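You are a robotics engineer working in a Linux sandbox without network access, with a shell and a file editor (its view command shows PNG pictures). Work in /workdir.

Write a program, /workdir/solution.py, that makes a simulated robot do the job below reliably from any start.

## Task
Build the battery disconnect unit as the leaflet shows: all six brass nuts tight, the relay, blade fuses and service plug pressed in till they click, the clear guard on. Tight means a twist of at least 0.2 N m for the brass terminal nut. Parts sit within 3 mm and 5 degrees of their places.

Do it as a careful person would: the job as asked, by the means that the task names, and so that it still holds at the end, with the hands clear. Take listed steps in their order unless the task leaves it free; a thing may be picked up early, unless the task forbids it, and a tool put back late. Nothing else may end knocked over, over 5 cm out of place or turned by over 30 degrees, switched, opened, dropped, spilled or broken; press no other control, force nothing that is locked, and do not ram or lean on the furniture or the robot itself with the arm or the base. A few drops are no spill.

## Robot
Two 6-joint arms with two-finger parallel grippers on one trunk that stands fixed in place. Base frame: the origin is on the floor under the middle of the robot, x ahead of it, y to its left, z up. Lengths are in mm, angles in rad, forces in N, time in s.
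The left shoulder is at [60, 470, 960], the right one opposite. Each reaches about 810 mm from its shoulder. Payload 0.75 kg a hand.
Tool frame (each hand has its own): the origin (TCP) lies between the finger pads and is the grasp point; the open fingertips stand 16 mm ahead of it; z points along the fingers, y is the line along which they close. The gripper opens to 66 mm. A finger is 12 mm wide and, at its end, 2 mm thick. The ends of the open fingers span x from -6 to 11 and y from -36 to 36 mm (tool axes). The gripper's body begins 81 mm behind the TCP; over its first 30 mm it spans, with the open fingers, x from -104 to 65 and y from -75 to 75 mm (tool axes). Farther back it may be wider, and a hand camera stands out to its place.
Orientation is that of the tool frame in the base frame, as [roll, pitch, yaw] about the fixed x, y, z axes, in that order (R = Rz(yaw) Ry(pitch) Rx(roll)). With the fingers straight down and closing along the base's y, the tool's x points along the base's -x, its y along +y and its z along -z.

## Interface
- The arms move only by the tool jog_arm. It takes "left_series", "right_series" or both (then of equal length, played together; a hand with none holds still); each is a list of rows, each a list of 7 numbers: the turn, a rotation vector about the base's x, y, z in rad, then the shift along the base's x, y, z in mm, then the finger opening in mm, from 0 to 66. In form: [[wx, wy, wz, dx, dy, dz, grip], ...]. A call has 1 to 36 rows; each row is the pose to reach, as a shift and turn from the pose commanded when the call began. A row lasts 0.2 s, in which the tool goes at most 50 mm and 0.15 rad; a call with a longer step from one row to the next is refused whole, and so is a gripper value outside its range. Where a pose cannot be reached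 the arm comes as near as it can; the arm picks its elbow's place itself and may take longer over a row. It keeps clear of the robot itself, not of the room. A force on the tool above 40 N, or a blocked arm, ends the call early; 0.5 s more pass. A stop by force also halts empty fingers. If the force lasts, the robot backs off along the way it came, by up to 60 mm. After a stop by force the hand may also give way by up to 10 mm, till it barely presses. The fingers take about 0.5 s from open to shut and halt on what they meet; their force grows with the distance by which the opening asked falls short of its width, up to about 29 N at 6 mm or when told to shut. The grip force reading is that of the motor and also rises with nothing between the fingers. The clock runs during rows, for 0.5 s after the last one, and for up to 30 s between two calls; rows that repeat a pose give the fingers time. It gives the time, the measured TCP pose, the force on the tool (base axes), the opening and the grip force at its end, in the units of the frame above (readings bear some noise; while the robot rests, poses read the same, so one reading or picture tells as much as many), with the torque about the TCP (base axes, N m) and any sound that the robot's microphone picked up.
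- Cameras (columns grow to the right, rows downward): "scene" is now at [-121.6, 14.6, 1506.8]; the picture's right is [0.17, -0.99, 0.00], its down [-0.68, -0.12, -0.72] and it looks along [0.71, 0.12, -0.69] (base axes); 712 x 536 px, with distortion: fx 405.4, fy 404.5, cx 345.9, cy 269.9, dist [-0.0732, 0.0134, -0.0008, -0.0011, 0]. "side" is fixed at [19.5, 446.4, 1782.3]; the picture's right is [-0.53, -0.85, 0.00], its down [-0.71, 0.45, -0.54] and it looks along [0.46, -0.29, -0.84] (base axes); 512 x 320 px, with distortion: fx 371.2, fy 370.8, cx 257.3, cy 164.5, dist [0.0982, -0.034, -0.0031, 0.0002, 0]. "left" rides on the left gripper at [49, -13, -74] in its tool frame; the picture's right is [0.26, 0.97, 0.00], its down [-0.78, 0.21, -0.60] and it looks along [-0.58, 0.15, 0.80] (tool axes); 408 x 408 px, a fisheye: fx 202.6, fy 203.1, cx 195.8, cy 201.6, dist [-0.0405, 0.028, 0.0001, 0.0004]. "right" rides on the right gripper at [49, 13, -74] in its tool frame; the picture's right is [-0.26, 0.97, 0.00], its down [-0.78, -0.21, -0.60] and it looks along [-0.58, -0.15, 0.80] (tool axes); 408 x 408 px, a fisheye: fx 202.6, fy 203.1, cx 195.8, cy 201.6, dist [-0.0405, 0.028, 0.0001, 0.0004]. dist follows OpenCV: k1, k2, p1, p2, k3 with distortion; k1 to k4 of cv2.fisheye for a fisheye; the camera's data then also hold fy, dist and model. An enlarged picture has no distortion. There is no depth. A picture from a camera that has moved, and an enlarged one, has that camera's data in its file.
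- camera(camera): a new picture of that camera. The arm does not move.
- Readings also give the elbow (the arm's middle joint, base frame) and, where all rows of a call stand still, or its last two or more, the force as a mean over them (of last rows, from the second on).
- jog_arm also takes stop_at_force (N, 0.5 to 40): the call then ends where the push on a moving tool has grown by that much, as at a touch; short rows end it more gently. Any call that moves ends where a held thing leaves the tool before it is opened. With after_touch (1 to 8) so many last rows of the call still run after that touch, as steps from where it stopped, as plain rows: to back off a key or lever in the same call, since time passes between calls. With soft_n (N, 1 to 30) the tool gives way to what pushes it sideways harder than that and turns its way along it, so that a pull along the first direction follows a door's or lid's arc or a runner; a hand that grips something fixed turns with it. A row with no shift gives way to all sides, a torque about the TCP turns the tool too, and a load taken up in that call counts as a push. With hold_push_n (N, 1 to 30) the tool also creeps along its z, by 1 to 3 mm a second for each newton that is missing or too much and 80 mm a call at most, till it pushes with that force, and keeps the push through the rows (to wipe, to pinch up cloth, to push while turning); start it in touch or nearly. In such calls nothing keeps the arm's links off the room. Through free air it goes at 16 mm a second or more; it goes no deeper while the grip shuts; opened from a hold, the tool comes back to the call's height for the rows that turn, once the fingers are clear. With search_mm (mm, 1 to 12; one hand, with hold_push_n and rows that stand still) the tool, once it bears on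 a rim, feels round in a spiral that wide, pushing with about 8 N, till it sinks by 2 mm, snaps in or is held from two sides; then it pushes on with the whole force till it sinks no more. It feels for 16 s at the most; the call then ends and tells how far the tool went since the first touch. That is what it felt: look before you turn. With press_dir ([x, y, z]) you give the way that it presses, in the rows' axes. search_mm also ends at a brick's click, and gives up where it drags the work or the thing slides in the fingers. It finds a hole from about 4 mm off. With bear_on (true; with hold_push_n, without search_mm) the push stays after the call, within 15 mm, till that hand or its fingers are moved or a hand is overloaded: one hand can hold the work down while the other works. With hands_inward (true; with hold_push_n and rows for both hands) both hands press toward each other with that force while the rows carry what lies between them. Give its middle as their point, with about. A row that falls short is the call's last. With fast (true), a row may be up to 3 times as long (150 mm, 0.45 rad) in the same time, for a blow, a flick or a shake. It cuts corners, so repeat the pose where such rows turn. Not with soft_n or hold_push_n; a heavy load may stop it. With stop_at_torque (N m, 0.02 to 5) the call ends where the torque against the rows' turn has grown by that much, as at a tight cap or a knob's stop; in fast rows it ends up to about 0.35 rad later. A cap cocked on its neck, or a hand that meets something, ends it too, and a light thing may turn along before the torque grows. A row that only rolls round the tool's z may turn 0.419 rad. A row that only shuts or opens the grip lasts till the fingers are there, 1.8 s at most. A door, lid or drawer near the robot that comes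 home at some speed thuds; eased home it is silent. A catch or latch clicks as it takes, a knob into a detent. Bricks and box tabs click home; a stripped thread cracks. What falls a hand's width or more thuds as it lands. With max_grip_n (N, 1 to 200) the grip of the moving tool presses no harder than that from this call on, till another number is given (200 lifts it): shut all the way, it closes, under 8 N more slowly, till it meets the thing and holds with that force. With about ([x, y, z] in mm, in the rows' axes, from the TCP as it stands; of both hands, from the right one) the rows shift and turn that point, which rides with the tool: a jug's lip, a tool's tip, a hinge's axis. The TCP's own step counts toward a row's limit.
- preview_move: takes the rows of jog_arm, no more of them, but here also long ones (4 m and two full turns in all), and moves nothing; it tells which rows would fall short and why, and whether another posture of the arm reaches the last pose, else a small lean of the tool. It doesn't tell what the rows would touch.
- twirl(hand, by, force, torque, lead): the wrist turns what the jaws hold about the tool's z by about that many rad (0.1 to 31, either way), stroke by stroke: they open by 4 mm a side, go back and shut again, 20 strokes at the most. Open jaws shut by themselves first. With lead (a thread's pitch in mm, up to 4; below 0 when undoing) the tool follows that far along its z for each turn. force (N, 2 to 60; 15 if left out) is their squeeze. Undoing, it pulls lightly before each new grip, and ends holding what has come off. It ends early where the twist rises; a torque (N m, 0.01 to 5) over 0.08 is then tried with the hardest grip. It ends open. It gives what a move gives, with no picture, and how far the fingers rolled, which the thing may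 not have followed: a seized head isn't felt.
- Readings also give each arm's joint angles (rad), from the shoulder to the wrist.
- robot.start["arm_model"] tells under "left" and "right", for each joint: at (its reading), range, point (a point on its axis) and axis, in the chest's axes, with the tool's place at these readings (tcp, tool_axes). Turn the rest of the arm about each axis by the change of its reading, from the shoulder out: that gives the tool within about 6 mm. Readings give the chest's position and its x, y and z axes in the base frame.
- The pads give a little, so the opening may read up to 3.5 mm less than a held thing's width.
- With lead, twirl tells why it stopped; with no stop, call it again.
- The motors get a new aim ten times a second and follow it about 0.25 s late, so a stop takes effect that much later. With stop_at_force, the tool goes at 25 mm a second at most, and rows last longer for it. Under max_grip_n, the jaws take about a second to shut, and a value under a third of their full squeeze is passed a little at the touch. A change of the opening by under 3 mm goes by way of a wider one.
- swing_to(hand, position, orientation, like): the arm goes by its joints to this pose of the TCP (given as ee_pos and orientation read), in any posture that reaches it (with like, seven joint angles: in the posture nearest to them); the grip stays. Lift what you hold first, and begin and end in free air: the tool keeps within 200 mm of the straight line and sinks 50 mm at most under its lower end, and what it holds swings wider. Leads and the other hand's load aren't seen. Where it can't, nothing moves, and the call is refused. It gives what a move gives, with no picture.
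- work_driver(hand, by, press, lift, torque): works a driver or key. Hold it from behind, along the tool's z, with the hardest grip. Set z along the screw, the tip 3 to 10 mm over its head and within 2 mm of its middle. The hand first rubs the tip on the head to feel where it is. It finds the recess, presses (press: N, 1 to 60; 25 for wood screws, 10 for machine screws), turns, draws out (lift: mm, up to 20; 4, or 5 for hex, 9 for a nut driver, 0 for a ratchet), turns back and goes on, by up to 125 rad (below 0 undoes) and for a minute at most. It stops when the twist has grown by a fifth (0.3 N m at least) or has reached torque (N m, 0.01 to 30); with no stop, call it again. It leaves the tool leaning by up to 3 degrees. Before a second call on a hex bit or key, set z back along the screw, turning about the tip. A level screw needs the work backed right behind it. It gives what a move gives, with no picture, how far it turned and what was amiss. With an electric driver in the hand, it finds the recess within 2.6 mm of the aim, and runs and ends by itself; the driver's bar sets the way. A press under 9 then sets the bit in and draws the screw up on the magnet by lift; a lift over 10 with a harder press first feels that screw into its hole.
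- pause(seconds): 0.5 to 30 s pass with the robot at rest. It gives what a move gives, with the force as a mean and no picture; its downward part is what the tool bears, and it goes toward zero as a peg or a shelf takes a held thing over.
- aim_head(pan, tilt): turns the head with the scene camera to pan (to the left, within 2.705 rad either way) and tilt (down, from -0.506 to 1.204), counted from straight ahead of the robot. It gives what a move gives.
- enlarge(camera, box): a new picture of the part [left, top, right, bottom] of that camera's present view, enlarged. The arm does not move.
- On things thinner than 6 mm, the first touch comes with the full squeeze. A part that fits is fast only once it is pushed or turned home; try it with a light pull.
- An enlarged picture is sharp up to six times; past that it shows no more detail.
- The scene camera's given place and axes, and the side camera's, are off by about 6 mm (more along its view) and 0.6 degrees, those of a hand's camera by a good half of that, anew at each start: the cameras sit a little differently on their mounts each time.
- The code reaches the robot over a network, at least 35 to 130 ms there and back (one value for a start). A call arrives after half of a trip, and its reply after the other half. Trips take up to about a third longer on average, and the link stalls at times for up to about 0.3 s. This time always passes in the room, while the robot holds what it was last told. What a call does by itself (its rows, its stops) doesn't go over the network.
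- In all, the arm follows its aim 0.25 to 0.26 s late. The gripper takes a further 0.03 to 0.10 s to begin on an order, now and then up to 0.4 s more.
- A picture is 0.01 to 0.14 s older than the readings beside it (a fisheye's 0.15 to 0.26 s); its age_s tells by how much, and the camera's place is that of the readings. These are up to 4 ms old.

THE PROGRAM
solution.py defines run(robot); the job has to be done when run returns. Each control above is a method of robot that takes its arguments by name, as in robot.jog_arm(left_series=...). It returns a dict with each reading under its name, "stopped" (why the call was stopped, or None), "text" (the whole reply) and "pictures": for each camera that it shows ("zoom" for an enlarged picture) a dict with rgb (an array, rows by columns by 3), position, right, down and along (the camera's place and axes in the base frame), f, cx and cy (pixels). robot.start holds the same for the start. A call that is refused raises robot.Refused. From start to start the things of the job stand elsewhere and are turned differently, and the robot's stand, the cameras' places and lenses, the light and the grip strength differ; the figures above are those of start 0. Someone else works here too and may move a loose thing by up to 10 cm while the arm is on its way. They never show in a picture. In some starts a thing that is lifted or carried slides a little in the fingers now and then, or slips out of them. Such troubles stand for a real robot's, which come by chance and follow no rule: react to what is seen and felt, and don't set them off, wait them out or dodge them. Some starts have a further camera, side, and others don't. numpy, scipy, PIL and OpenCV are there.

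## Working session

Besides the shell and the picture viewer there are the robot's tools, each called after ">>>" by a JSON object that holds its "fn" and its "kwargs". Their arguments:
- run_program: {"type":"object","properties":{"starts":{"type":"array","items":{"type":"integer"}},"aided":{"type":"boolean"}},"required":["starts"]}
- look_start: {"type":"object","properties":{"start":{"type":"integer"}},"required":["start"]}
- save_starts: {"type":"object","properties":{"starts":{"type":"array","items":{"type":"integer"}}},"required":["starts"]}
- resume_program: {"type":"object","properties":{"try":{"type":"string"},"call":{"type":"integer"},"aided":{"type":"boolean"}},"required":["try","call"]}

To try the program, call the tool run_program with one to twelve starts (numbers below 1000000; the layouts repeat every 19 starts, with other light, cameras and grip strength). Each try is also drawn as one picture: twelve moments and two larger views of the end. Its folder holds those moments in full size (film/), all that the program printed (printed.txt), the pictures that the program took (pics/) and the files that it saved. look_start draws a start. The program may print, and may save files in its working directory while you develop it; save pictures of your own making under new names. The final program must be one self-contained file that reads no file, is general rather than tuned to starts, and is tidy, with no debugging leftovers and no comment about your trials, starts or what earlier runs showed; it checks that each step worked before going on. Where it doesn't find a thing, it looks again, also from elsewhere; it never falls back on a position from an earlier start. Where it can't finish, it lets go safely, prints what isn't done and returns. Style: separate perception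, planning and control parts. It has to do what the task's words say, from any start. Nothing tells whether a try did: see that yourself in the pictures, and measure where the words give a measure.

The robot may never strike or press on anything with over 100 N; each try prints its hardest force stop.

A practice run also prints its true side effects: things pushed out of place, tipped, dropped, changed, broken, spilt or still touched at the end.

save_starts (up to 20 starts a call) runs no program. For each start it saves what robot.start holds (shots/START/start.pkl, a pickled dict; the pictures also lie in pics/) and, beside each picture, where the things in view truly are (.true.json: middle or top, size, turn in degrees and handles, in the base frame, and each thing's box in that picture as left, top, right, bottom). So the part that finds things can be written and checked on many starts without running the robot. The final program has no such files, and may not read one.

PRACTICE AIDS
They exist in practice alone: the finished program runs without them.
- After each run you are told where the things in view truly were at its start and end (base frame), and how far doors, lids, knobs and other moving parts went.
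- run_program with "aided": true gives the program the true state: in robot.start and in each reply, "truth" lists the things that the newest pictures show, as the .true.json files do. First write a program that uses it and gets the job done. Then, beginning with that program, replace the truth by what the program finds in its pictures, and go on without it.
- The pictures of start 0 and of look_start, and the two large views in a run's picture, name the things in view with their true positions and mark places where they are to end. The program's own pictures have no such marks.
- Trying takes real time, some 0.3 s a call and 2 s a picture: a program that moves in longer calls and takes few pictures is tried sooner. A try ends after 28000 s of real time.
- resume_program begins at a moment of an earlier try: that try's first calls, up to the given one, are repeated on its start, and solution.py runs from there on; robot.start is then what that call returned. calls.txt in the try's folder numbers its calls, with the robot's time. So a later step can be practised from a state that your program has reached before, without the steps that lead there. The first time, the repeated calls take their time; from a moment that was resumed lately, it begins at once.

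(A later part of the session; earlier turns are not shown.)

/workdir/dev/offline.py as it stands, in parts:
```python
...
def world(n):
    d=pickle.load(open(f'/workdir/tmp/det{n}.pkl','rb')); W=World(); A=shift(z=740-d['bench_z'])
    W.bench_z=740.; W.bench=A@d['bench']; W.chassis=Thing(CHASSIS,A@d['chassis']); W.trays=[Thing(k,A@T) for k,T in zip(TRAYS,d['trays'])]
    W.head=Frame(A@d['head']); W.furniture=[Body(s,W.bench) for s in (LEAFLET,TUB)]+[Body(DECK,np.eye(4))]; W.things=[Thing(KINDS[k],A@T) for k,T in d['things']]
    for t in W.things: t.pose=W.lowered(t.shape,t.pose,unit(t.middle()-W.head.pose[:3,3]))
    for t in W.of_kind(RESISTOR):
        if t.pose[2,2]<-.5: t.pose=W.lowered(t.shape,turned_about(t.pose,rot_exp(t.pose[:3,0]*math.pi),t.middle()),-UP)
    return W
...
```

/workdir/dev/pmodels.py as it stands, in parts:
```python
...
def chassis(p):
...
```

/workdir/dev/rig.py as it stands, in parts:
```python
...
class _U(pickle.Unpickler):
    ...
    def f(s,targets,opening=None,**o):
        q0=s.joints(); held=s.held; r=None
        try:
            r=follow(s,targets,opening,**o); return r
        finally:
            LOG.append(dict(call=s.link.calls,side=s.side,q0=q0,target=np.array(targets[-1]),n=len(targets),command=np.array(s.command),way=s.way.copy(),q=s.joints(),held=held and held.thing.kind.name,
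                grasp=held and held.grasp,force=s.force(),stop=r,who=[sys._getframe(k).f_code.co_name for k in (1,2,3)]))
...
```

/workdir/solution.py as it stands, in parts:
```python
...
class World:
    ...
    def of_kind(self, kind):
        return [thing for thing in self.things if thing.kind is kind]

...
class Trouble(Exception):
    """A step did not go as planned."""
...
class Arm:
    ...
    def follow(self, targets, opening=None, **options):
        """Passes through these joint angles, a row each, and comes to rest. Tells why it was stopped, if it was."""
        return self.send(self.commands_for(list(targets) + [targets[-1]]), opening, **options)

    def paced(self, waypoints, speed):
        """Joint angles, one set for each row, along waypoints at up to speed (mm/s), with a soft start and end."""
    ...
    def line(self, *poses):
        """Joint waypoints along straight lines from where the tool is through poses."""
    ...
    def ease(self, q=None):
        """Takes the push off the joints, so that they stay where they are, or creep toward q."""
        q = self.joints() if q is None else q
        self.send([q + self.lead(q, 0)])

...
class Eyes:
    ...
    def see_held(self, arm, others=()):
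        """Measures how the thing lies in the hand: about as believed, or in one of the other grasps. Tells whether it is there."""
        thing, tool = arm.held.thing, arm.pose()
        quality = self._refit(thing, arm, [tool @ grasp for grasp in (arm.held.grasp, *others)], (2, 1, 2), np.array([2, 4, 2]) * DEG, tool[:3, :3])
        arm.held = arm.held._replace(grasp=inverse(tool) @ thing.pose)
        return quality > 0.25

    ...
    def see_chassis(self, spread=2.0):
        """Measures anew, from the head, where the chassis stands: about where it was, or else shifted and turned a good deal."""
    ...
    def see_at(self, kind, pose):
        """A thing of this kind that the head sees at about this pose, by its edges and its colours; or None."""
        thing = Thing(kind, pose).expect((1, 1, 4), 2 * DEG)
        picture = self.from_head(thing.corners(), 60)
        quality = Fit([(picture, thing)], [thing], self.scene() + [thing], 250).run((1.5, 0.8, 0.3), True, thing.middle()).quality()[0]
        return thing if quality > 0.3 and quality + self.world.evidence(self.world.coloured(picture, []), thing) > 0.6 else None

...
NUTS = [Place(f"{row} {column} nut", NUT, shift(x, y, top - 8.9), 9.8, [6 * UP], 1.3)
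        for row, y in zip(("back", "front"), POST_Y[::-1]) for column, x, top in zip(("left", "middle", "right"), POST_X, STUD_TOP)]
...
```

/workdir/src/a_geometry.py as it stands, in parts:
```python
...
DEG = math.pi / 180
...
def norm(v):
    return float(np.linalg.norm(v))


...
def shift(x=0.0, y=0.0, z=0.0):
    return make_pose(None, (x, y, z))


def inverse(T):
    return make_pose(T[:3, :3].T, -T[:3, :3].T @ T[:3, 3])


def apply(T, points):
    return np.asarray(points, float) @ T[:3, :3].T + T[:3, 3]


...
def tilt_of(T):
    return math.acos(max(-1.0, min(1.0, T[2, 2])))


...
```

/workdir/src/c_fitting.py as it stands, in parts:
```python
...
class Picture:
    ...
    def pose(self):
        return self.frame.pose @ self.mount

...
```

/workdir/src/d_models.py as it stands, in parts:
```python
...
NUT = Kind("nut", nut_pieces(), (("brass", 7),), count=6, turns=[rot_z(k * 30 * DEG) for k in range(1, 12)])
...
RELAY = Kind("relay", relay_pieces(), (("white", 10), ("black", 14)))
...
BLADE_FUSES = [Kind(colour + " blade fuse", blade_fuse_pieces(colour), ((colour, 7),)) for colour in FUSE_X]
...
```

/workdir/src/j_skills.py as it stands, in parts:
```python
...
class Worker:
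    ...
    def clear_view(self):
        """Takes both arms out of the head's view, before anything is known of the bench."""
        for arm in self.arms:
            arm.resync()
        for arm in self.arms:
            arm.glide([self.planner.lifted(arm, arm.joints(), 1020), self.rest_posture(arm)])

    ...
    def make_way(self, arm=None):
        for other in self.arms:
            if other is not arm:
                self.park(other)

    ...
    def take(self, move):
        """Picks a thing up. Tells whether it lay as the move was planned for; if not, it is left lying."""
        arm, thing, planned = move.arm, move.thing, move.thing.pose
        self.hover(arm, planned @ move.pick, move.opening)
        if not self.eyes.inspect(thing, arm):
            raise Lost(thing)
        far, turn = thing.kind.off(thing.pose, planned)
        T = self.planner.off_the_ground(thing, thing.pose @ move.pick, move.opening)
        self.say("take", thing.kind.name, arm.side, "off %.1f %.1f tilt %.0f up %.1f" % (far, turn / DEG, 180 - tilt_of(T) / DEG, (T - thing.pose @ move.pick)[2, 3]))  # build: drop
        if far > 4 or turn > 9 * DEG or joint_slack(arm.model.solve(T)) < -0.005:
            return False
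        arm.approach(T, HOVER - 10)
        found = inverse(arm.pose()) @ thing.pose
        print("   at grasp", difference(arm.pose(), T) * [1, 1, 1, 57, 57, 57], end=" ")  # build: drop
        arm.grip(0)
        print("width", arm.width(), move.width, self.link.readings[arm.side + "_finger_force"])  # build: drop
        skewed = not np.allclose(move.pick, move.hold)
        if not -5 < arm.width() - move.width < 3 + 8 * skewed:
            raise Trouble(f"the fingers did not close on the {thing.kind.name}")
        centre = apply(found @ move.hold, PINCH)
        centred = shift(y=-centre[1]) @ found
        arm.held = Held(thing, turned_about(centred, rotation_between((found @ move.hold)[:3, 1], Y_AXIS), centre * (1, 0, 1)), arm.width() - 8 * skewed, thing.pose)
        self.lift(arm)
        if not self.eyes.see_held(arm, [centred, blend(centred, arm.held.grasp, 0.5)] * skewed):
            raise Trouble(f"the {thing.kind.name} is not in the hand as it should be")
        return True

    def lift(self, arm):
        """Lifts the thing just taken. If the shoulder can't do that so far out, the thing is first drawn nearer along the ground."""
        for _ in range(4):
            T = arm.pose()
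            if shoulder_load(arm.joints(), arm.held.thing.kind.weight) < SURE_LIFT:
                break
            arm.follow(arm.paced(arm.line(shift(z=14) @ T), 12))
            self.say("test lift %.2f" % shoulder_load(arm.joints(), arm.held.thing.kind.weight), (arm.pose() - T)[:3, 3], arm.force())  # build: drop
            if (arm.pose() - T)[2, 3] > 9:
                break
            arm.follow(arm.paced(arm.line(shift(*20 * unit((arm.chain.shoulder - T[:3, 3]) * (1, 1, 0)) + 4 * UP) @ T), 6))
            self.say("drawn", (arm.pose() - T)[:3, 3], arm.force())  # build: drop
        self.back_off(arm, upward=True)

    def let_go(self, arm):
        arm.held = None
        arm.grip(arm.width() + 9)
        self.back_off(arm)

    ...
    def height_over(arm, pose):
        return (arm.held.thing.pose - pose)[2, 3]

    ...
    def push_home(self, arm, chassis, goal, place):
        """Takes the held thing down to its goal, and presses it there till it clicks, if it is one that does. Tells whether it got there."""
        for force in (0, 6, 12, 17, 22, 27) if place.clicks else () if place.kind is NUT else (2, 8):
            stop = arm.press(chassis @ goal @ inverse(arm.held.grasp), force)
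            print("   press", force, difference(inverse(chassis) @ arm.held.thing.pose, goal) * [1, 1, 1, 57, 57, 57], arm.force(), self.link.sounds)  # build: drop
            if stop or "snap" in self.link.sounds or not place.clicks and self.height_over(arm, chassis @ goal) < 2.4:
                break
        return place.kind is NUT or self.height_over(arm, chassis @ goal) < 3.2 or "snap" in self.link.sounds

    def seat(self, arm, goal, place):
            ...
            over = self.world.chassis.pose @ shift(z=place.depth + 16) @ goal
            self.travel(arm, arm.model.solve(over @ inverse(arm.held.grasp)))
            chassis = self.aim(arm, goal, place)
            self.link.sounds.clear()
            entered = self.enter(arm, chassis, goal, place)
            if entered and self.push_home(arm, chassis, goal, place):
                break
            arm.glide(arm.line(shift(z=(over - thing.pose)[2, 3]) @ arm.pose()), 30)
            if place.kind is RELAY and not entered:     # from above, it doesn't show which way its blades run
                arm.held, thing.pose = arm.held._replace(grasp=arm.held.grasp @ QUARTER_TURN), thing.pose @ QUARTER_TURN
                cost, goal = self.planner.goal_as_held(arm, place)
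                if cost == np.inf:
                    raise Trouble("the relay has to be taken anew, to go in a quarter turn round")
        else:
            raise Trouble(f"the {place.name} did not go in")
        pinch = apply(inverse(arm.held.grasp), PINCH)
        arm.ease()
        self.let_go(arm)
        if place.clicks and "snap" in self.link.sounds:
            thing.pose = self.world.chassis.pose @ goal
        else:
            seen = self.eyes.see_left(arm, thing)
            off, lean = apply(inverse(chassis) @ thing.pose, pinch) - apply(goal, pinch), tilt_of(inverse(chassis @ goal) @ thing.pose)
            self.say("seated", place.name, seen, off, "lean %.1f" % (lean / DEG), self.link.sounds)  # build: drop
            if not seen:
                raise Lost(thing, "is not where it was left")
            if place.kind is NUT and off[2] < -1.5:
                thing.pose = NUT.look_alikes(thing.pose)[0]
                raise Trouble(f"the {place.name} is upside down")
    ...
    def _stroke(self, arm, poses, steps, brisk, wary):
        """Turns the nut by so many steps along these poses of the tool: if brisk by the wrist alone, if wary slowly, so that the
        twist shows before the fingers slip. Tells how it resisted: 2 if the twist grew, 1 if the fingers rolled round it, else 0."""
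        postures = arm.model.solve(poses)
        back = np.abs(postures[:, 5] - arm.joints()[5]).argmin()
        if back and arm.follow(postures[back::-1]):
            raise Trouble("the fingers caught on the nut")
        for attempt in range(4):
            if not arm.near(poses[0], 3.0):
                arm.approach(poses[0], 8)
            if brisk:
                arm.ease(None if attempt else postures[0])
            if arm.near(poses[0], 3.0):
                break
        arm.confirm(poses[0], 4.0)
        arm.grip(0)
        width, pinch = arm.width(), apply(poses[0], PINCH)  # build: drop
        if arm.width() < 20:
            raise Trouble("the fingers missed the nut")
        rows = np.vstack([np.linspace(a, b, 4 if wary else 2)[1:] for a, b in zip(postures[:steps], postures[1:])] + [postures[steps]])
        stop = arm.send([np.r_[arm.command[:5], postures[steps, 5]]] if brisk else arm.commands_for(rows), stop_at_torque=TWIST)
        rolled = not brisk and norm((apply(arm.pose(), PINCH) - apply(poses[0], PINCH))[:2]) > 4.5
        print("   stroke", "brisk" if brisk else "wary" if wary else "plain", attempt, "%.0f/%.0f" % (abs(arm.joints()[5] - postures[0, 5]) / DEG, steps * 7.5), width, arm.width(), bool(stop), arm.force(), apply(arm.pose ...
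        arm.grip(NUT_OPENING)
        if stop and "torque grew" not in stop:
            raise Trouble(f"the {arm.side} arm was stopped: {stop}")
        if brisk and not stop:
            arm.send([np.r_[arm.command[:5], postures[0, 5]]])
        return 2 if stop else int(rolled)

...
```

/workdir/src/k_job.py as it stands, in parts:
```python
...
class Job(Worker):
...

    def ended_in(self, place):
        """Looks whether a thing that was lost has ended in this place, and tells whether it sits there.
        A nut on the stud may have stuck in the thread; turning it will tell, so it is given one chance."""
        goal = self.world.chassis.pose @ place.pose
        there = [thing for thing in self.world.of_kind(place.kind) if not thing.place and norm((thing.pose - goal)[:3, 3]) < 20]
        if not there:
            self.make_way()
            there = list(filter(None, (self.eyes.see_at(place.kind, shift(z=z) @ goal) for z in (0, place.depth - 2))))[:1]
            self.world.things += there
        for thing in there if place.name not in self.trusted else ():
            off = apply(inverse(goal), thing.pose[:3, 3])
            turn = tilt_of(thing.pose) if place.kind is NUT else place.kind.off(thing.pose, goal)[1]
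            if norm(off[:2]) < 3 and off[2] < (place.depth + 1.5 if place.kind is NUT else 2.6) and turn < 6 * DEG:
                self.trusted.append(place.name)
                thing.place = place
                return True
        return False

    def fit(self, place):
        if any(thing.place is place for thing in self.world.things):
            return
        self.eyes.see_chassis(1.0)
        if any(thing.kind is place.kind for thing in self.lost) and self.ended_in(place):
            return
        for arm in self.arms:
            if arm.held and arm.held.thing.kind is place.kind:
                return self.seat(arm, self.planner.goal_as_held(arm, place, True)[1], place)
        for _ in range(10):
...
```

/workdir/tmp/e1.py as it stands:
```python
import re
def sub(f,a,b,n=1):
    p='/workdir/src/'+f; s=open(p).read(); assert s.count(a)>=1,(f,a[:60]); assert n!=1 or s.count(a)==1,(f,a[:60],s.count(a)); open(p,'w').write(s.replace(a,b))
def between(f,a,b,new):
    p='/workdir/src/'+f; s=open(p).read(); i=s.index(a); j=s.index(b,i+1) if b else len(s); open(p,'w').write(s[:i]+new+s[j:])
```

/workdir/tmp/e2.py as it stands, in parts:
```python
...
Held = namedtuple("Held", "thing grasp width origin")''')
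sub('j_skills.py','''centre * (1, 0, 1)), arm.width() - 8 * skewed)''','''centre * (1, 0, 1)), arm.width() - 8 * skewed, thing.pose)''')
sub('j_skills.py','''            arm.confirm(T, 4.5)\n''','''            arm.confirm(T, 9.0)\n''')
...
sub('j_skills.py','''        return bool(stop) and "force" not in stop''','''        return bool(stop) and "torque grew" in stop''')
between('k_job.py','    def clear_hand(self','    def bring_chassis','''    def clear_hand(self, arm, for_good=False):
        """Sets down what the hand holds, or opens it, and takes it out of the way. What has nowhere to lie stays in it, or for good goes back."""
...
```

```bash
cd /workdir; cat > tmp/v1.py <<'EOF'
import cv2,glob,sys,numpy as np
def pic(d,call):
    calls=[int(l.split()[0]) for l in open(d+'/calls.txt') if l.split()[-1] in('enlarge','camera')]
    fs=sorted((f for f in glob.glob(d+'/pics/*.png') if '/000_' not in f),key=lambda f:int(f.split('/')[-1].split('_')[0]))
    im=cv2.resize(cv2.imread(fs[calls.index(call)]),(300,300),interpolation=cv2.INTER_AREA); cv2.putText(im,str(call),(5,20),0,.7,(0,255,255),2); return im
ims=[]
for a in sys.argv[1:]:
    if a.startswith('runs'): d=a
    else: ims.append(pic(d,int(a)))
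ims+=[ims[0]*0]*(-len(ims)%6)
cv2.imwrite('tmp/a.png',np.vstack([np.hstack(ims[i:i+6]) for i in range(0,len(ims),6)]))
EOF
python3 tmp/v1.py runs/053_start134 352 355 357 370 371 375 389 390 403 404 406 422 runs/053_start132 1252 1253 1256 1258 1269 1271 1299 1325 1326 1404 1405 1510; sed -n '1,40p' dev/rig.py; ls runs/053_start132/pics | tail -4; cat runs/053_start132/pics/$(ls runs/053_start132/pics | grep json | tail -1)
```

```text
"""helpers for experiments with the real modules"""
import sys,pickle,time,os,glob,io
sys.path[:0]=['/workdir/dev','/workdir/src','/workdir/tmp']
try:
    from k_job import *
except ModuleNotFoundError:
    from j_skills import *
from viz import overlay,label,sheet,plot
np.set_printoptions(precision=2,suppress=True,linewidth=200)
K=np.r_[1,1,1,57.3,57.3,57.3]
def things(r):
    t=r['truth']; return t['things'] if isinstance(t,dict) else t
def _named():
    N={}
    for k in [CHASSIS,*TRAYS,*PARTS]: N['kind '+k.name]=k; N['shape '+k.name]=k.shape
    for p in PLACES: N['place '+p.name]=p
    N['none']=None; N['deck']=DECK; N['leaflet']=LEAFLET; N['tub']=TUB
    return N
class _P(pickle.Pickler):
    def persistent_id(self,o): return 'none' if isinstance(o,(Fit,Picture)) else self.ids.get(id(o))
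class _U(pickle.Unpickler):
    def persistent_load(self,n): return self.named[n]
def checkpoint(w,tag):
    for t in w.world.things+[w.world.chassis]: t.debug=None
    w.eyes.last=None; mine={k:w.__dict__.pop(k) for k in ('lift','back_off') if k in w.__dict__}
    N=_named(); N['robot']=w.link.robot; N['holds']=w.planner.holds
    with open(f'ck_{w.link.calls:04d}_{tag}.pkl','wb') as f:
        p=_P(f); p.ids={id(v):k for k,v in N.items() if v is not None}; p.dump(w)
    w.__dict__.update(mine)
def restore(robot,path):
    w=_restore(robot,path)
    for a in w.arms: a.way=np.where(a.way>0,1.,-1.)
    w.__dict__.setdefault("trusted",[]); w.link.__dict__.setdefault("sounds",[]); w.link.arms=w.arms
    return w
def _restore(robot,path):
    path=sorted(glob.glob(path if path[0]=='/' else '/workdir/runs/'+path))[-1]
    with open(path,'rb') as f:
        u=_U(f); u.named=_named(); u.named['robot']=robot; u.named['holds']=functools.cache(Holds); w=u.load()
    if robot is not None and 'left_ee_pos' in robot.start:
        d=max(norm(np.array(robot.start[s+'_ee_pos'])-w.link.readings[s+'_ee_pos']) for s in SIDES)
948_zoom.json
948_zoom.png
949_zoom.json
949_zoom.png
{"position": [-124.9, 0.0, 1499.5], "right": [-0.0001, -1.0, 0.0], "down": [-0.751, 0.0001, -0.6604], "along": [0.6604, -0.0001, -0.751], "f": 2390.4, "cx": 334.1, "cy": 133.5, "age_s": 0.016}
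```

View /workdir/tmp/a.png

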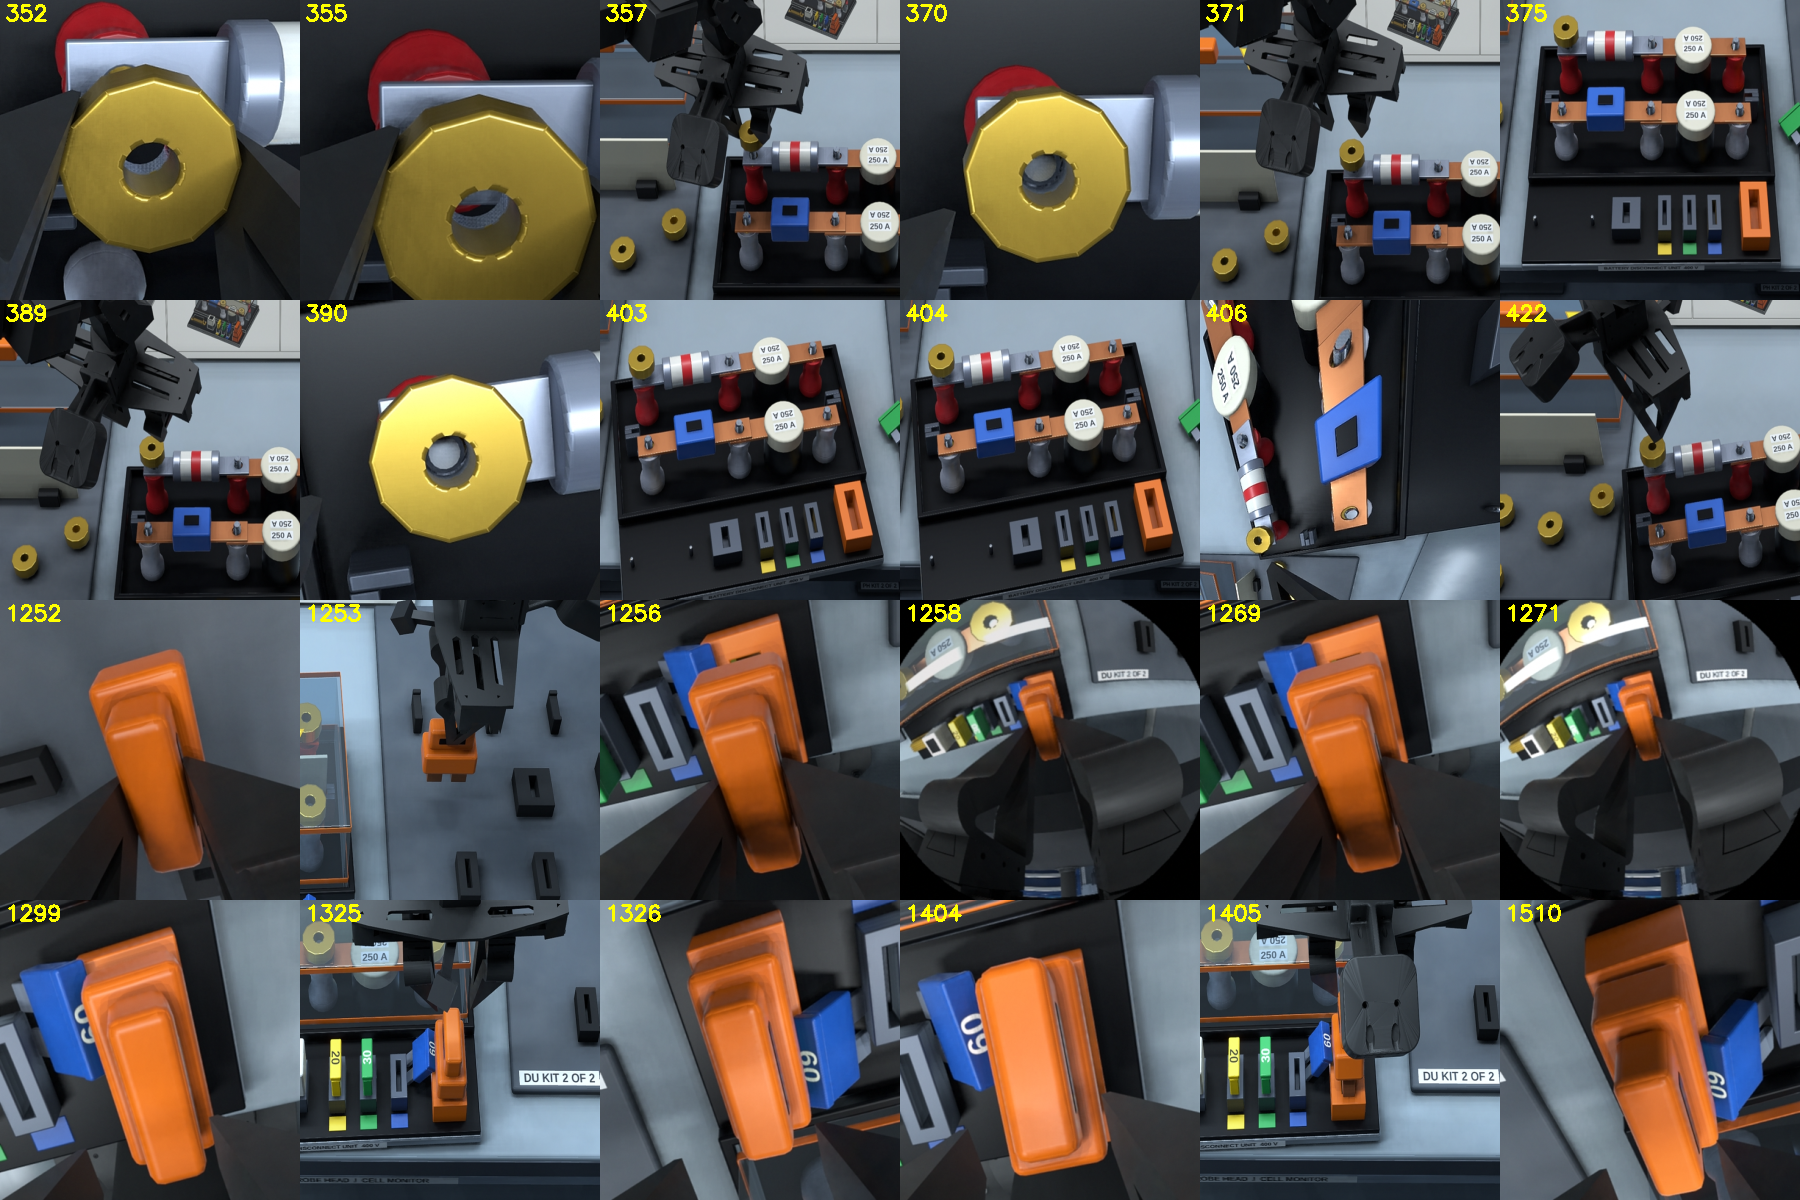

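```bash
cd /workdir; awk '$2>1800 && $2<1990 {printf "%s:%d:%s ",$1,$2,substr($4,1,3)}' runs/053_start132/calls.txt; python3 tmp/v1.py runs/053_start132 $(awk '$2>1850 && $2<1975 && ($4=="enlarge"||$4=="camera") {print $1}' runs/053_start132/calls.txt | head -30)
```

```text
1091:1800:jog 1092:1806:jog 1093:1806:enl 1094:1806:enl 1095:1807:jog 1096:1807:enl 1097:1807:cam 1098:1807:enl 1099:1810:jog 1100:1812:jog 1101:1814:jog 1102:1815:jog 1103:1817:jog 1104:1819:jog 1105:1821:jog 1106:1823:jog 1107:1825:jog 1108:1826:jog 1109:1828:jog 1110:1830:jog 1111:1832:jog 1112:1834:jog 1113:1836:jog 1114:1839:jog 1115:1843:jog 1116:1844:jog 1117:1845:jog 1118:1847:jog 1119:1847:enl 1120:1847:enl 1121:1847:enl 1122:1852:jog 1123:1857:jog 1124:1857:enl 1125:1857:cam 1126:1860:jog 1127:1861:jog 1128:1863:jog 1129:1863:cam 1130:1863:enl 1131:1870:jog 1132:1870:cam 1133:1870:enl 1134:1872:jog 1135:1872:enl 1136:1872:cam 1137:1872:enl 1138:1874:jog 1139:1875:jog 1140:1876:jog 1141:1877:jog 1142:1879:jog 1143:1879:cam 1144:1879:enl 1145:1880:enl 1146:1884:jog 1147:1887:jog 1148:1887:enl 1149:1887:enl 1150:1890:jog 1151:1891:jog 1152:1893:jog 1153:1893:enl 1154:1893:enl 1155:1901:jog 1156:1903:jog 1157:1903:enl 1158:1905:jog 1159:1905:cam 1160:1906:jog 1161:1906:cam 1162:1908:jog 1163:1911:jog 1164:1913:jog 1165:1915:jog 1166:1918:jog 1167:1921:jog 1168:1922:swi 1169:1923:swi 1170:1925:jog 1171:1926:jog 1172:1926:enl 1173:1928:jog 1174:1928:cam 1175:1930:jog 1176:1932:jog 1177:1934:jog 1178:1937:jog 1179:1940:jog 1180:1943:jog 1181:1944:swi 1182:1944:swi 1183:1946:jog 1184:1948:jog 1185:1948:enl 1186:1949:jog 1187:1949:cam 1188:1952:jog 1189:1954:jog 1190:1956:jog 1191:1958:jog 1192:1961:jog 1193:1964:jog 1194:1968:jog 1195:1969:swi 1196:1969:swi 1197:1971:jog 1198:1973:jog 1199:1973:enl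 1200:1974:jog 1201:1974:cam 1202:1975:jog 1203:1975:cam 1204:1978:jog 1205:1980:jog 1206:1982:jog 1207:1984:jog 1208:1987:jog 
```

View /workdir/tmp/a.png

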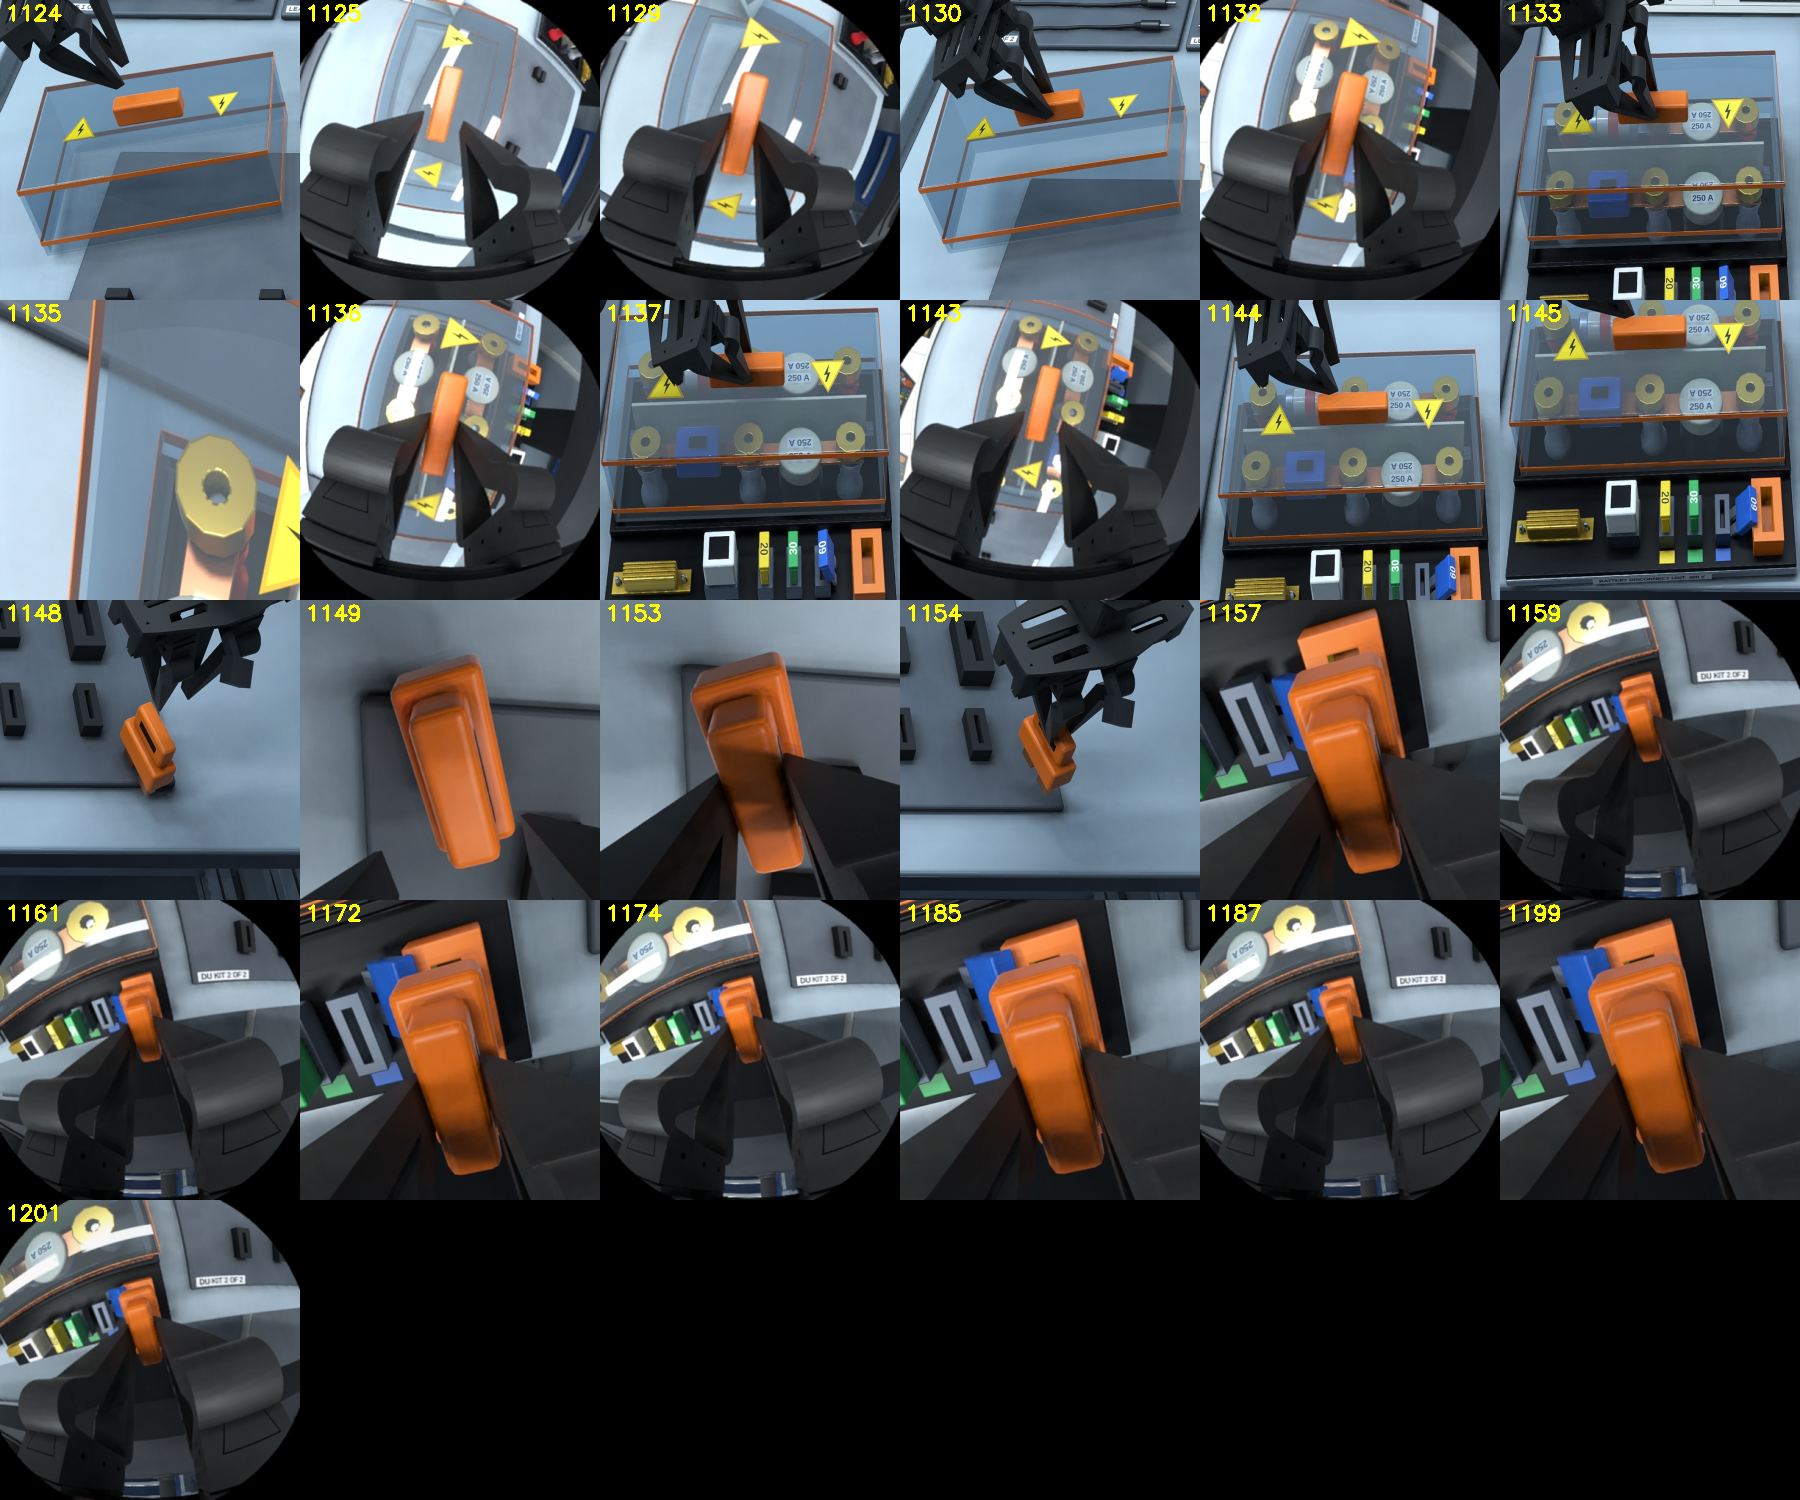

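```bash
cd /workdir; python3 tmp/v1.py runs/053_start132 1093 1096 1098 1119 1120 1121; grep -h "seated \(relay\|.*blade\|service\)" runs/04[3-8]_start*/printed.txt | cut -c1-160; echo; grep -c "snap" runs/047_start*/printed.txt; grep -h "seated .*nut" runs/04[3-8]_start*/printed.txt | sed 's/.*True \[//; s/\].*//' | awk '{print $3}' | sort -n | awk '{a[NR]=$1} END{print NR,a[1],a[int(NR*.1)],a[int(NR*.5)],a[int(NR*.9)],a[NR-2],a[NR-1],a[NR]}'; grep -h -B1 "press 0 " runs/047_start11[2-6]/printed.txt | grep -v "^--" | cut -c1-120 | head -40
```

```text
[1063 1853s c114 f137] seated green blade fuse True [ 4.76 -6.78 -8.14] lean 4.6 []

runs/047_start112/printed.txt:0
runs/047_start113/printed.txt:10
runs/047_start114/printed.txt:10
runs/047_start115/printed.txt:8
runs/047_start116/printed.txt:10
runs/047_start117/printed.txt:0
runs/047_start118/printed.txt:10
runs/047_start119/printed.txt:10
runs/047_start120/printed.txt:10
runs/047_start121/printed.txt:10
103 c76 6.9 7.83 8.65 8.94 9.16 9.34
   enter 0 10.8 [ 0.24  0.63  7.95 -0.18 -0.27  0.09] [-0.9  0.6 10.5]
   press 0 [ 0.15  0.63  5.26  0.1  -0.26  0.07] [ 0.3  1.2 14.5] []
   enter 0 12 [-0.84  0.55  9.02  0.17 -0.05  0.16] [ -5.6 -11.8   9.4]
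   press 0 [-1.79  0.94  5.67  0.54  0.48 -0.15] [ 2.2 -0.8  9.7] []
   enter 2 12 [-0.18  0.04  8.5   0.31 -0.1   0.33] [ -9.2 -14.9   9.1]
   press 0 [-2.41  0.87  5.8   0.37  0.45  0.31] [-4.9 -8.4 10.9] []
   enter 0 12 [ 0.62  0.52  8.14  0.01 -0.21  0.04] [ 0.5 -2.1 10.2]
   press 0 [-0.43  0.93  5.48  0.11  0.22  0.01] [ 1.2 -1.  12.3] []
   enter 0 16 [-0.29 -0.04 12.65  0.1   0.09  0.01] [-1.8 -3.3  9.1]
   press 0 [-0.72  0.38  7.15  0.33  0.37  0.04] [ 1.3  0.9 14.1] []
   enter 0 10.8 [ 0.42  0.56  8.08 -0.15  0.06 -0.2 ] [ 0.9 -1.6  8.9]
   press 0 [-1.22  1.01  5.79 -0.15  0.29  0.05] [-17.1 -21.6  11.8] []
   enter 0 12 [-0.59  1.18  9.01  0.18  0.05  0.23] [ -8.4 -10.4   8.4]
   press 0 [-0.79  0.81  5.8   0.    0.38 -0.27] [-7.6 -8.3 10.8] []
   enter 0 12 [ 0.2   0.84  8.66  0.14  0.08 -0.03] [-0.8 -1.3  7.5]
   press 0 [-0.06  1.17  5.7   0.19  0.32 -0.04] [-2.1 -5.2 11.1] []
   enter 2 12 [-1.61  0.61  9.69  0.07  0.38 -0.08] [-10.2  -9.5   9. ]
   press 0 [-2.91  1.05  6.42  0.05  0.55  0.04] [-8.7 -7.9 10.6] []
   enter 0 16 [ 0.28  0.45 12.25  0.26  0.1  -0.1 ] [0.6 2.4 8.6]
   press 0 [-0.1   0.82  6.45  0.41  0.24 -0.06] [-0.5 -0.9 11.3] []
   enter 0 10.8 [0.3  0.61 8.12 0.24 0.07 0.32] [5.2 2.9 7.5]
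   press 0 [0.03 0.53 5.23 0.14 0.15 0.15] [ -7.4 -11.7  10.5] []
   enter 0 12 [-0.92  1.16  8.22  0.33  0.29  0.07] [ -7.9 -13.   10.4]
   press 0 [-2.66  1.29  5.9   0.5   0.71  0.19] [-6.9 -9.6 11. ] []
   enter 1 12 [-1.24  0.62  8.43  0.26 -0.12  0.21] [ -8.  -10.3  11.4]
   press 0 [-1.88  0.47  5.72  0.23  0.62  0.23] [-1.2  0.3 10.8] []
   enter 1 12 [-1.03  1.21  7.23  0.04 -0.03  0.01] [-10.5 -10.6   8.7]
   press 0 [-1.8   1.58  4.83  0.28  0.38 -0.1 ] [-2.9 -2.8 12.6] []
   enter 0 10.8 [-0.2  -0.12  7.96  0.09  0.07  0.17] [3.3 3.4 8.6]
   press 0 [-0.32  0.27  5.15  0.2   0.07  0.24] [ 1.   1.1 10.7] []
   enter 2 12 [-0.83  0.42  8.82  0.2   0.36  0.14] [ -8.4 -11.7  10.4]
   press 0 [-1.78  0.93  5.5   0.22  0.57 -0.  ] [-10.1 -14.9  14.5] []
   enter 0 12 [-0.71  0.02  9.19  0.23  0.11  0.35] [-3.5 -4.1  7.5]
   press 0 [-0.55  0.27  5.59  0.24  0.15  0.16] [-1.3 -1.3 11.9] []
   enter 0 12 [-0.19  0.85  8.3   0.27  0.18 -0.04] [-10.6 -11.6   9. ]
   press 0 [-1.47  1.4   4.61  0.27  0.49  0.14] [-10.3 -14.   14.4] []
   enter 0 16 [ 0.22  0.66 12.32  0.2  -0.05 -0.16] [0.9 3.1 9.4]
   press 0 [-0.27  0.8   6.62  0.27  0.24 -0.07] [ 0.7 -0.9 15.8] []
```

View /workdir/tmp/a.png

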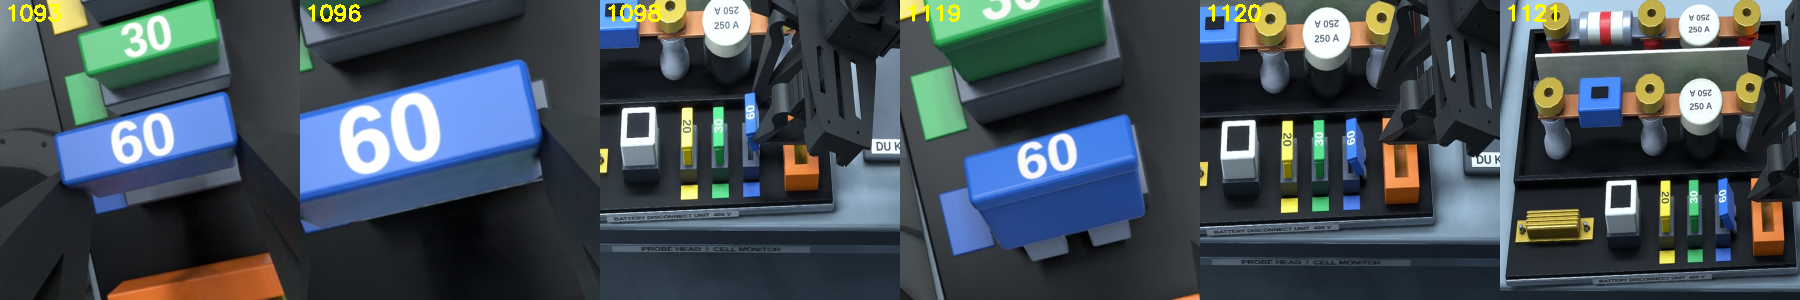

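```bash
cd /workdir/tmp; cat > ed.py <<'EOF'
from e1 import *
f='j_skills.py'
sub(f,'''        return place.kind is NUT or self.height_over(arm, chassis @ goal) < 3.2 or "snap" in self.link.sounds
''','''        return "snap" in self.link.sounds if place.clicks else place.kind is NUT or self.height_over(arm, chassis @ goal) < 3.2
''')
sub(f,'''        for _ in range(4):
            over = self.world.chassis.pose''','''        for attempt in range(4):
            over = self.world.chassis.pose''')
sub(f,'''            if place.kind is RELAY and not entered:''','''            if place.clicks and entered and (attempt or place.kind in BLADE_FUSES):
                raise Trouble(f"the {place.name} did not click")
            if place.kind is RELAY and not entered:''')
sub(f,'''        if place.clicks and "snap" in self.link.sounds:
            thing.pose = self.world.chassis.pose @ goal
''','''        if place.clicks:
            thing.pose = self.world.chassis.pose @ goal
            self.link.sounds.clear()
''')
sub(f,'''        self.lift(arm)
        if not self.eyes.see_held(arm, [centred''','''        stud = thing.kind is NUT and next((place for place in NUTS if norm((planned - self.world.chassis.pose @ place.pose)[:2, 3]) < 4), None)
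        if stud and not self.comes_off(arm):
            thing.pose, thing.place = planned, stud
            raise Trouble("the nut has taken the thread already")
        self.lift(arm)
        if not self.eyes.see_held(arm, [centred''')
sub(f,'''    def lift(self, arm):''','''    def comes_off(self, arm):
        """Pulls lightly on the thing just gripped. Tells whether it follows; if not, the hand lets go of it."""
        T = arm.pose()
        arm.follow(arm.paced(arm.line(shift(z=7) @ T), 12))
        if (arm.pose() - T)[2, 3] > 3:
            return True
        arm.ease()
        self.let_go(arm)
        return False

    def lift(self, arm):''')
f='k_job.py'
between(f,'    def ended_in','        for arm in self.arms:\n            if arm.held and','''    def ended_in(self, place):
        """After a trouble: looks whether a thing has ended in this place all the same, and tells whether it sits there.
        A nut on the stud may have stuck in the thread; turning it will tell, so it is given one chance."""
        goal, held = self.world.chassis.pose @ place.pose, [arm.held.thing for arm in self.arms if arm.held]
        there = [thing for thing in self.world.of_kind(place.kind) if not thing.place and thing not in held and norm((thing.pose - goal)[:3, 3]) < 20]
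        if not there and any(thing.kind is place.kind for thing in self.lost):
            self.make_way()
            there = list(filter(None, (self.eyes.see_at(place.kind, shift(z=z) @ goal) for z in (0, place.depth - 2))))[:1]
            self.world.things += there
        if place.name in self.trusted or place.clicks and "snap" not in self.link.sounds:
            return False
        for thing in there:
            off = apply(inverse(goal), thing.pose[:3, 3])
            turn = tilt_of(thing.pose) if place.kind is NUT else place.kind.off(thing.pose, goal)[1]
            if norm(off[:2]) < 3 and off[2] < (place.depth + 1.5 if place.kind is NUT else 2.6) and turn < 6 * DEG:
                self.trusted.append(place.name)
                thing.place = place
                return True
        return False

    def fit(self, place):
        if any(thing.place is place for thing in self.world.things):
            return
        self.eyes.see_chassis(1.0)
        if (place.kind is NUT or any(thing.kind is place.kind for thing in self.lost)) and self.ended_in(place):
            return
''')
EOF
python3 ed.py; cd ..; python3 dev/build.py; diff old/solution_053.py solution.py; sed -n '/^class Kind/,/^class Thing/p' src/d_models.py src/c_fitting.py src/a_geometry.py | head -60; grep -n "^BLADE_FUSES" src/d_models.py
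```

```text
never used: []
suspect: []
/workdir/solution.py 2971 lines, longest 172
2512a2513,2516
>         stud = thing.kind is NUT and next((place for place in NUTS if norm((planned - self.world.chassis.pose @ place.pose)[:2, 3]) < 4), None)
>         if stud and not self.comes_off(arm):
>             thing.pose, thing.place = planned, stud
>             raise Trouble("the nut has taken the thread already")
2517a2522,2531
>     def comes_off(self, arm):
>         """Pulls lightly on the thing just gripped. Tells whether it follows; if not, the hand lets go of it."""
>         T = arm.pose()
>         arm.follow(arm.paced(arm.line(shift(z=7) @ T), 12))
>         if (arm.pose() - T)[2, 3] > 3:
>             return True
>         arm.ease()
>         self.let_go(arm)
>         return False
> 
2614c2628
<         return place.kind is NUT or self.height_over(arm, chassis @ goal) < 3.2 or "snap" in self.link.sounds
---
>         return "snap" in self.link.sounds if place.clicks else place.kind is NUT or self.height_over(arm, chassis @ goal) < 3.2
2619c2633
<         for _ in range(4):
---
>         for attempt in range(4):
2627a2642,2643
>             if place.clicks and entered and (attempt or place.kind in BLADE_FUSES):
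>                 raise Trouble(f"the {place.name} did not click")
2638c2654
<         if place.clicks and "snap" in self.link.sounds:
---
>         if place.clicks:
2639a2656
>             self.link.sounds.clear()
2908c2925
<         """Looks whether a thing that was lost has ended in this place, and tells whether it sits there.
---
>         """After a trouble: looks whether a thing has ended in this place all the same, and tells whether it sits there.
2910,2912c2927,2929
<         goal = self.world.chassis.pose @ place.pose
<         there = [thing for thing in self.world.of_kind(place.kind) if not thing.place and norm((thing.pose - goal)[:3, 3]) < 20]
<         if not there:
---
>         goal, held = self.world.chassis.pose @ place.pose, [arm.held.thing for arm in self.arms if arm.held]
>         there = [thing for thing in self.world.of_kind(place.kind) if not thing.place and thing not in held and norm((thing.pose - goal)[:3, 3]) < 20]
>         if not there and any(thing.kind is place.kind for thing in self.lost):
2916c2933,2935
<         for thing in there if place.name not in self.trusted else ():
---
>         if place.name in self.trusted or place.clicks and "snap" not in self.link.sounds:
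>             return False
>         for thing in there:
2929c2948
<         if any(thing.kind is place.kind for thing in self.lost) and self.ended_in(place):
---
>         if (place.kind is NUT or any(thing.kind is place.kind for thing in self.lost)) and self.ended_in(place):
class Kind:
    """A kind of thing.

    marks: the materials by which it is sought, each with the radius in which it shows.
    turns: the rotations that leave it as it is.  level: it only ever stands upright.
    plain: the pieces that show their colours plainly, if not all do.  weight: in N.
    """

    def __init__(self, name, pieces, marks=(), count=1, turns=(HALF_TURN,), level=False, plain=None, weight=0.3):
        self.name, self.shape, self.marks, self.count, self.level = name, Shape(pieces), marks, count, level
        self.weight = weight
        self.plain = Shape(plain) if plain else self.shape
        self.turns = np.array([np.eye(3), *turns])

    def look_alikes(self, T):
        """Other poses in which its main piece has the same outline."""
        low, high = self.shape.low[0], self.shape.high[0]
        flips = [rot_x(math.pi), rot_y(math.pi)] + [rot_z(math.pi / len(self.turns))] * int(abs((high - low) @ (1, -1, 0)) < 1)
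        known, poses = list(self.turns), []
        for R in flips:
            if not self.level and min(norm(R - turn) for turn in known) > 0.1:
                known += list(R @ self.turns)
                poses.append(T @ turned_about(np.eye(4), R, (low + high) / 2))
        return poses

    def nearest(self, T, S):
        """Of the poses that are the same as T by its symmetry, the one nearest to S."""
        return T @ make_pose(self.turns[np.einsum("ij,sij->s", S[:3, :3], T[:3, :3] @ self.turns).argmax()])

    def off(self, T, S):
        """How far two of its poses are apart (mm and rad), allowing for its symmetry."""
        return norm(apply(T, self.shape.middle) - apply(S, self.shape.middle)), norm(difference(self.nearest(T, S), S)[3:])


CHASSIS = Kind("chassis", chassis_pieces(), (("orange", 12), ("red", 90)), turns=(), level=True)
TRAYS = (Kind("left mat", left_tray_pieces()), Kind("right mat", right_tray_pieces()))
CONTACTOR = Kind("contactor", contactor_pieces(), (("cream", 10), ("copper", 30), ("black", 25)), count=2, weight=2.8)
SENSOR = Kind("current sensor", sensor_pieces(), (("blue", 10), ("copper", 30)), weight=0.8)
MAIN_FUSE = Kind("main fuse", main_fuse_pieces(), (("red", 6), ("white", 12)), turns=(HALF_TURN, rot_x(math.pi), rot_y(math.pi)), weight=1.2)
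NUT = Kind("nut", nut_pieces(), (("brass", 7),), count=6, turns=[rot_z(k * 30 * DEG) for k in range(1, 12)])
BARRIER = Kind("barrier plate", barrier_pieces(), (("cream", 22),), level=True, weight=0.6)
RELAY = Kind("relay", relay_pieces(), (("white", 10), ("black", 14)))
RESISTOR = Kind("resistor", resistor_pieces(), (("brass", 10),))
BLADE_FUSES = [Kind(colour + " blade fuse", blade_fuse_pieces(colour), ((colour, 7),)) for colour in FUSE_X]
GUARD = Kind("guard", guard_pieces(), (("orange", 12), ("yellow", 70)), level=True, plain=guard_top_pieces(), weight=2.2)
PLUG = Kind("service plug", plug_pieces(), (("orange", 12),))
PARTS = [CONTACTOR, SENSOR, MAIN_FUSE, NUT, BARRIER, RELAY, RESISTOR, *BLADE_FUSES, GUARD, PLUG]


class Thing(Body):
189:BLADE_FUSES = [Kind(colour + " blade fuse", blade_fuse_pieces(colour), ((colour, 7),)) for colour in FUSE_X]
```

```bash
cd /workdir; cp solution.py old/solution_054.py; cp -r src old/src_054; ./py -c "import importlib.util as u; s=u.spec_from_file_location('s','/workdir/solution.py'); m=u.module_from_spec(s); s.loader.exec_module(m); print('ok', [p.name for p in m.NUTS][:2])"
```

```text
ok ['back left nut', 'back middle nut']
```

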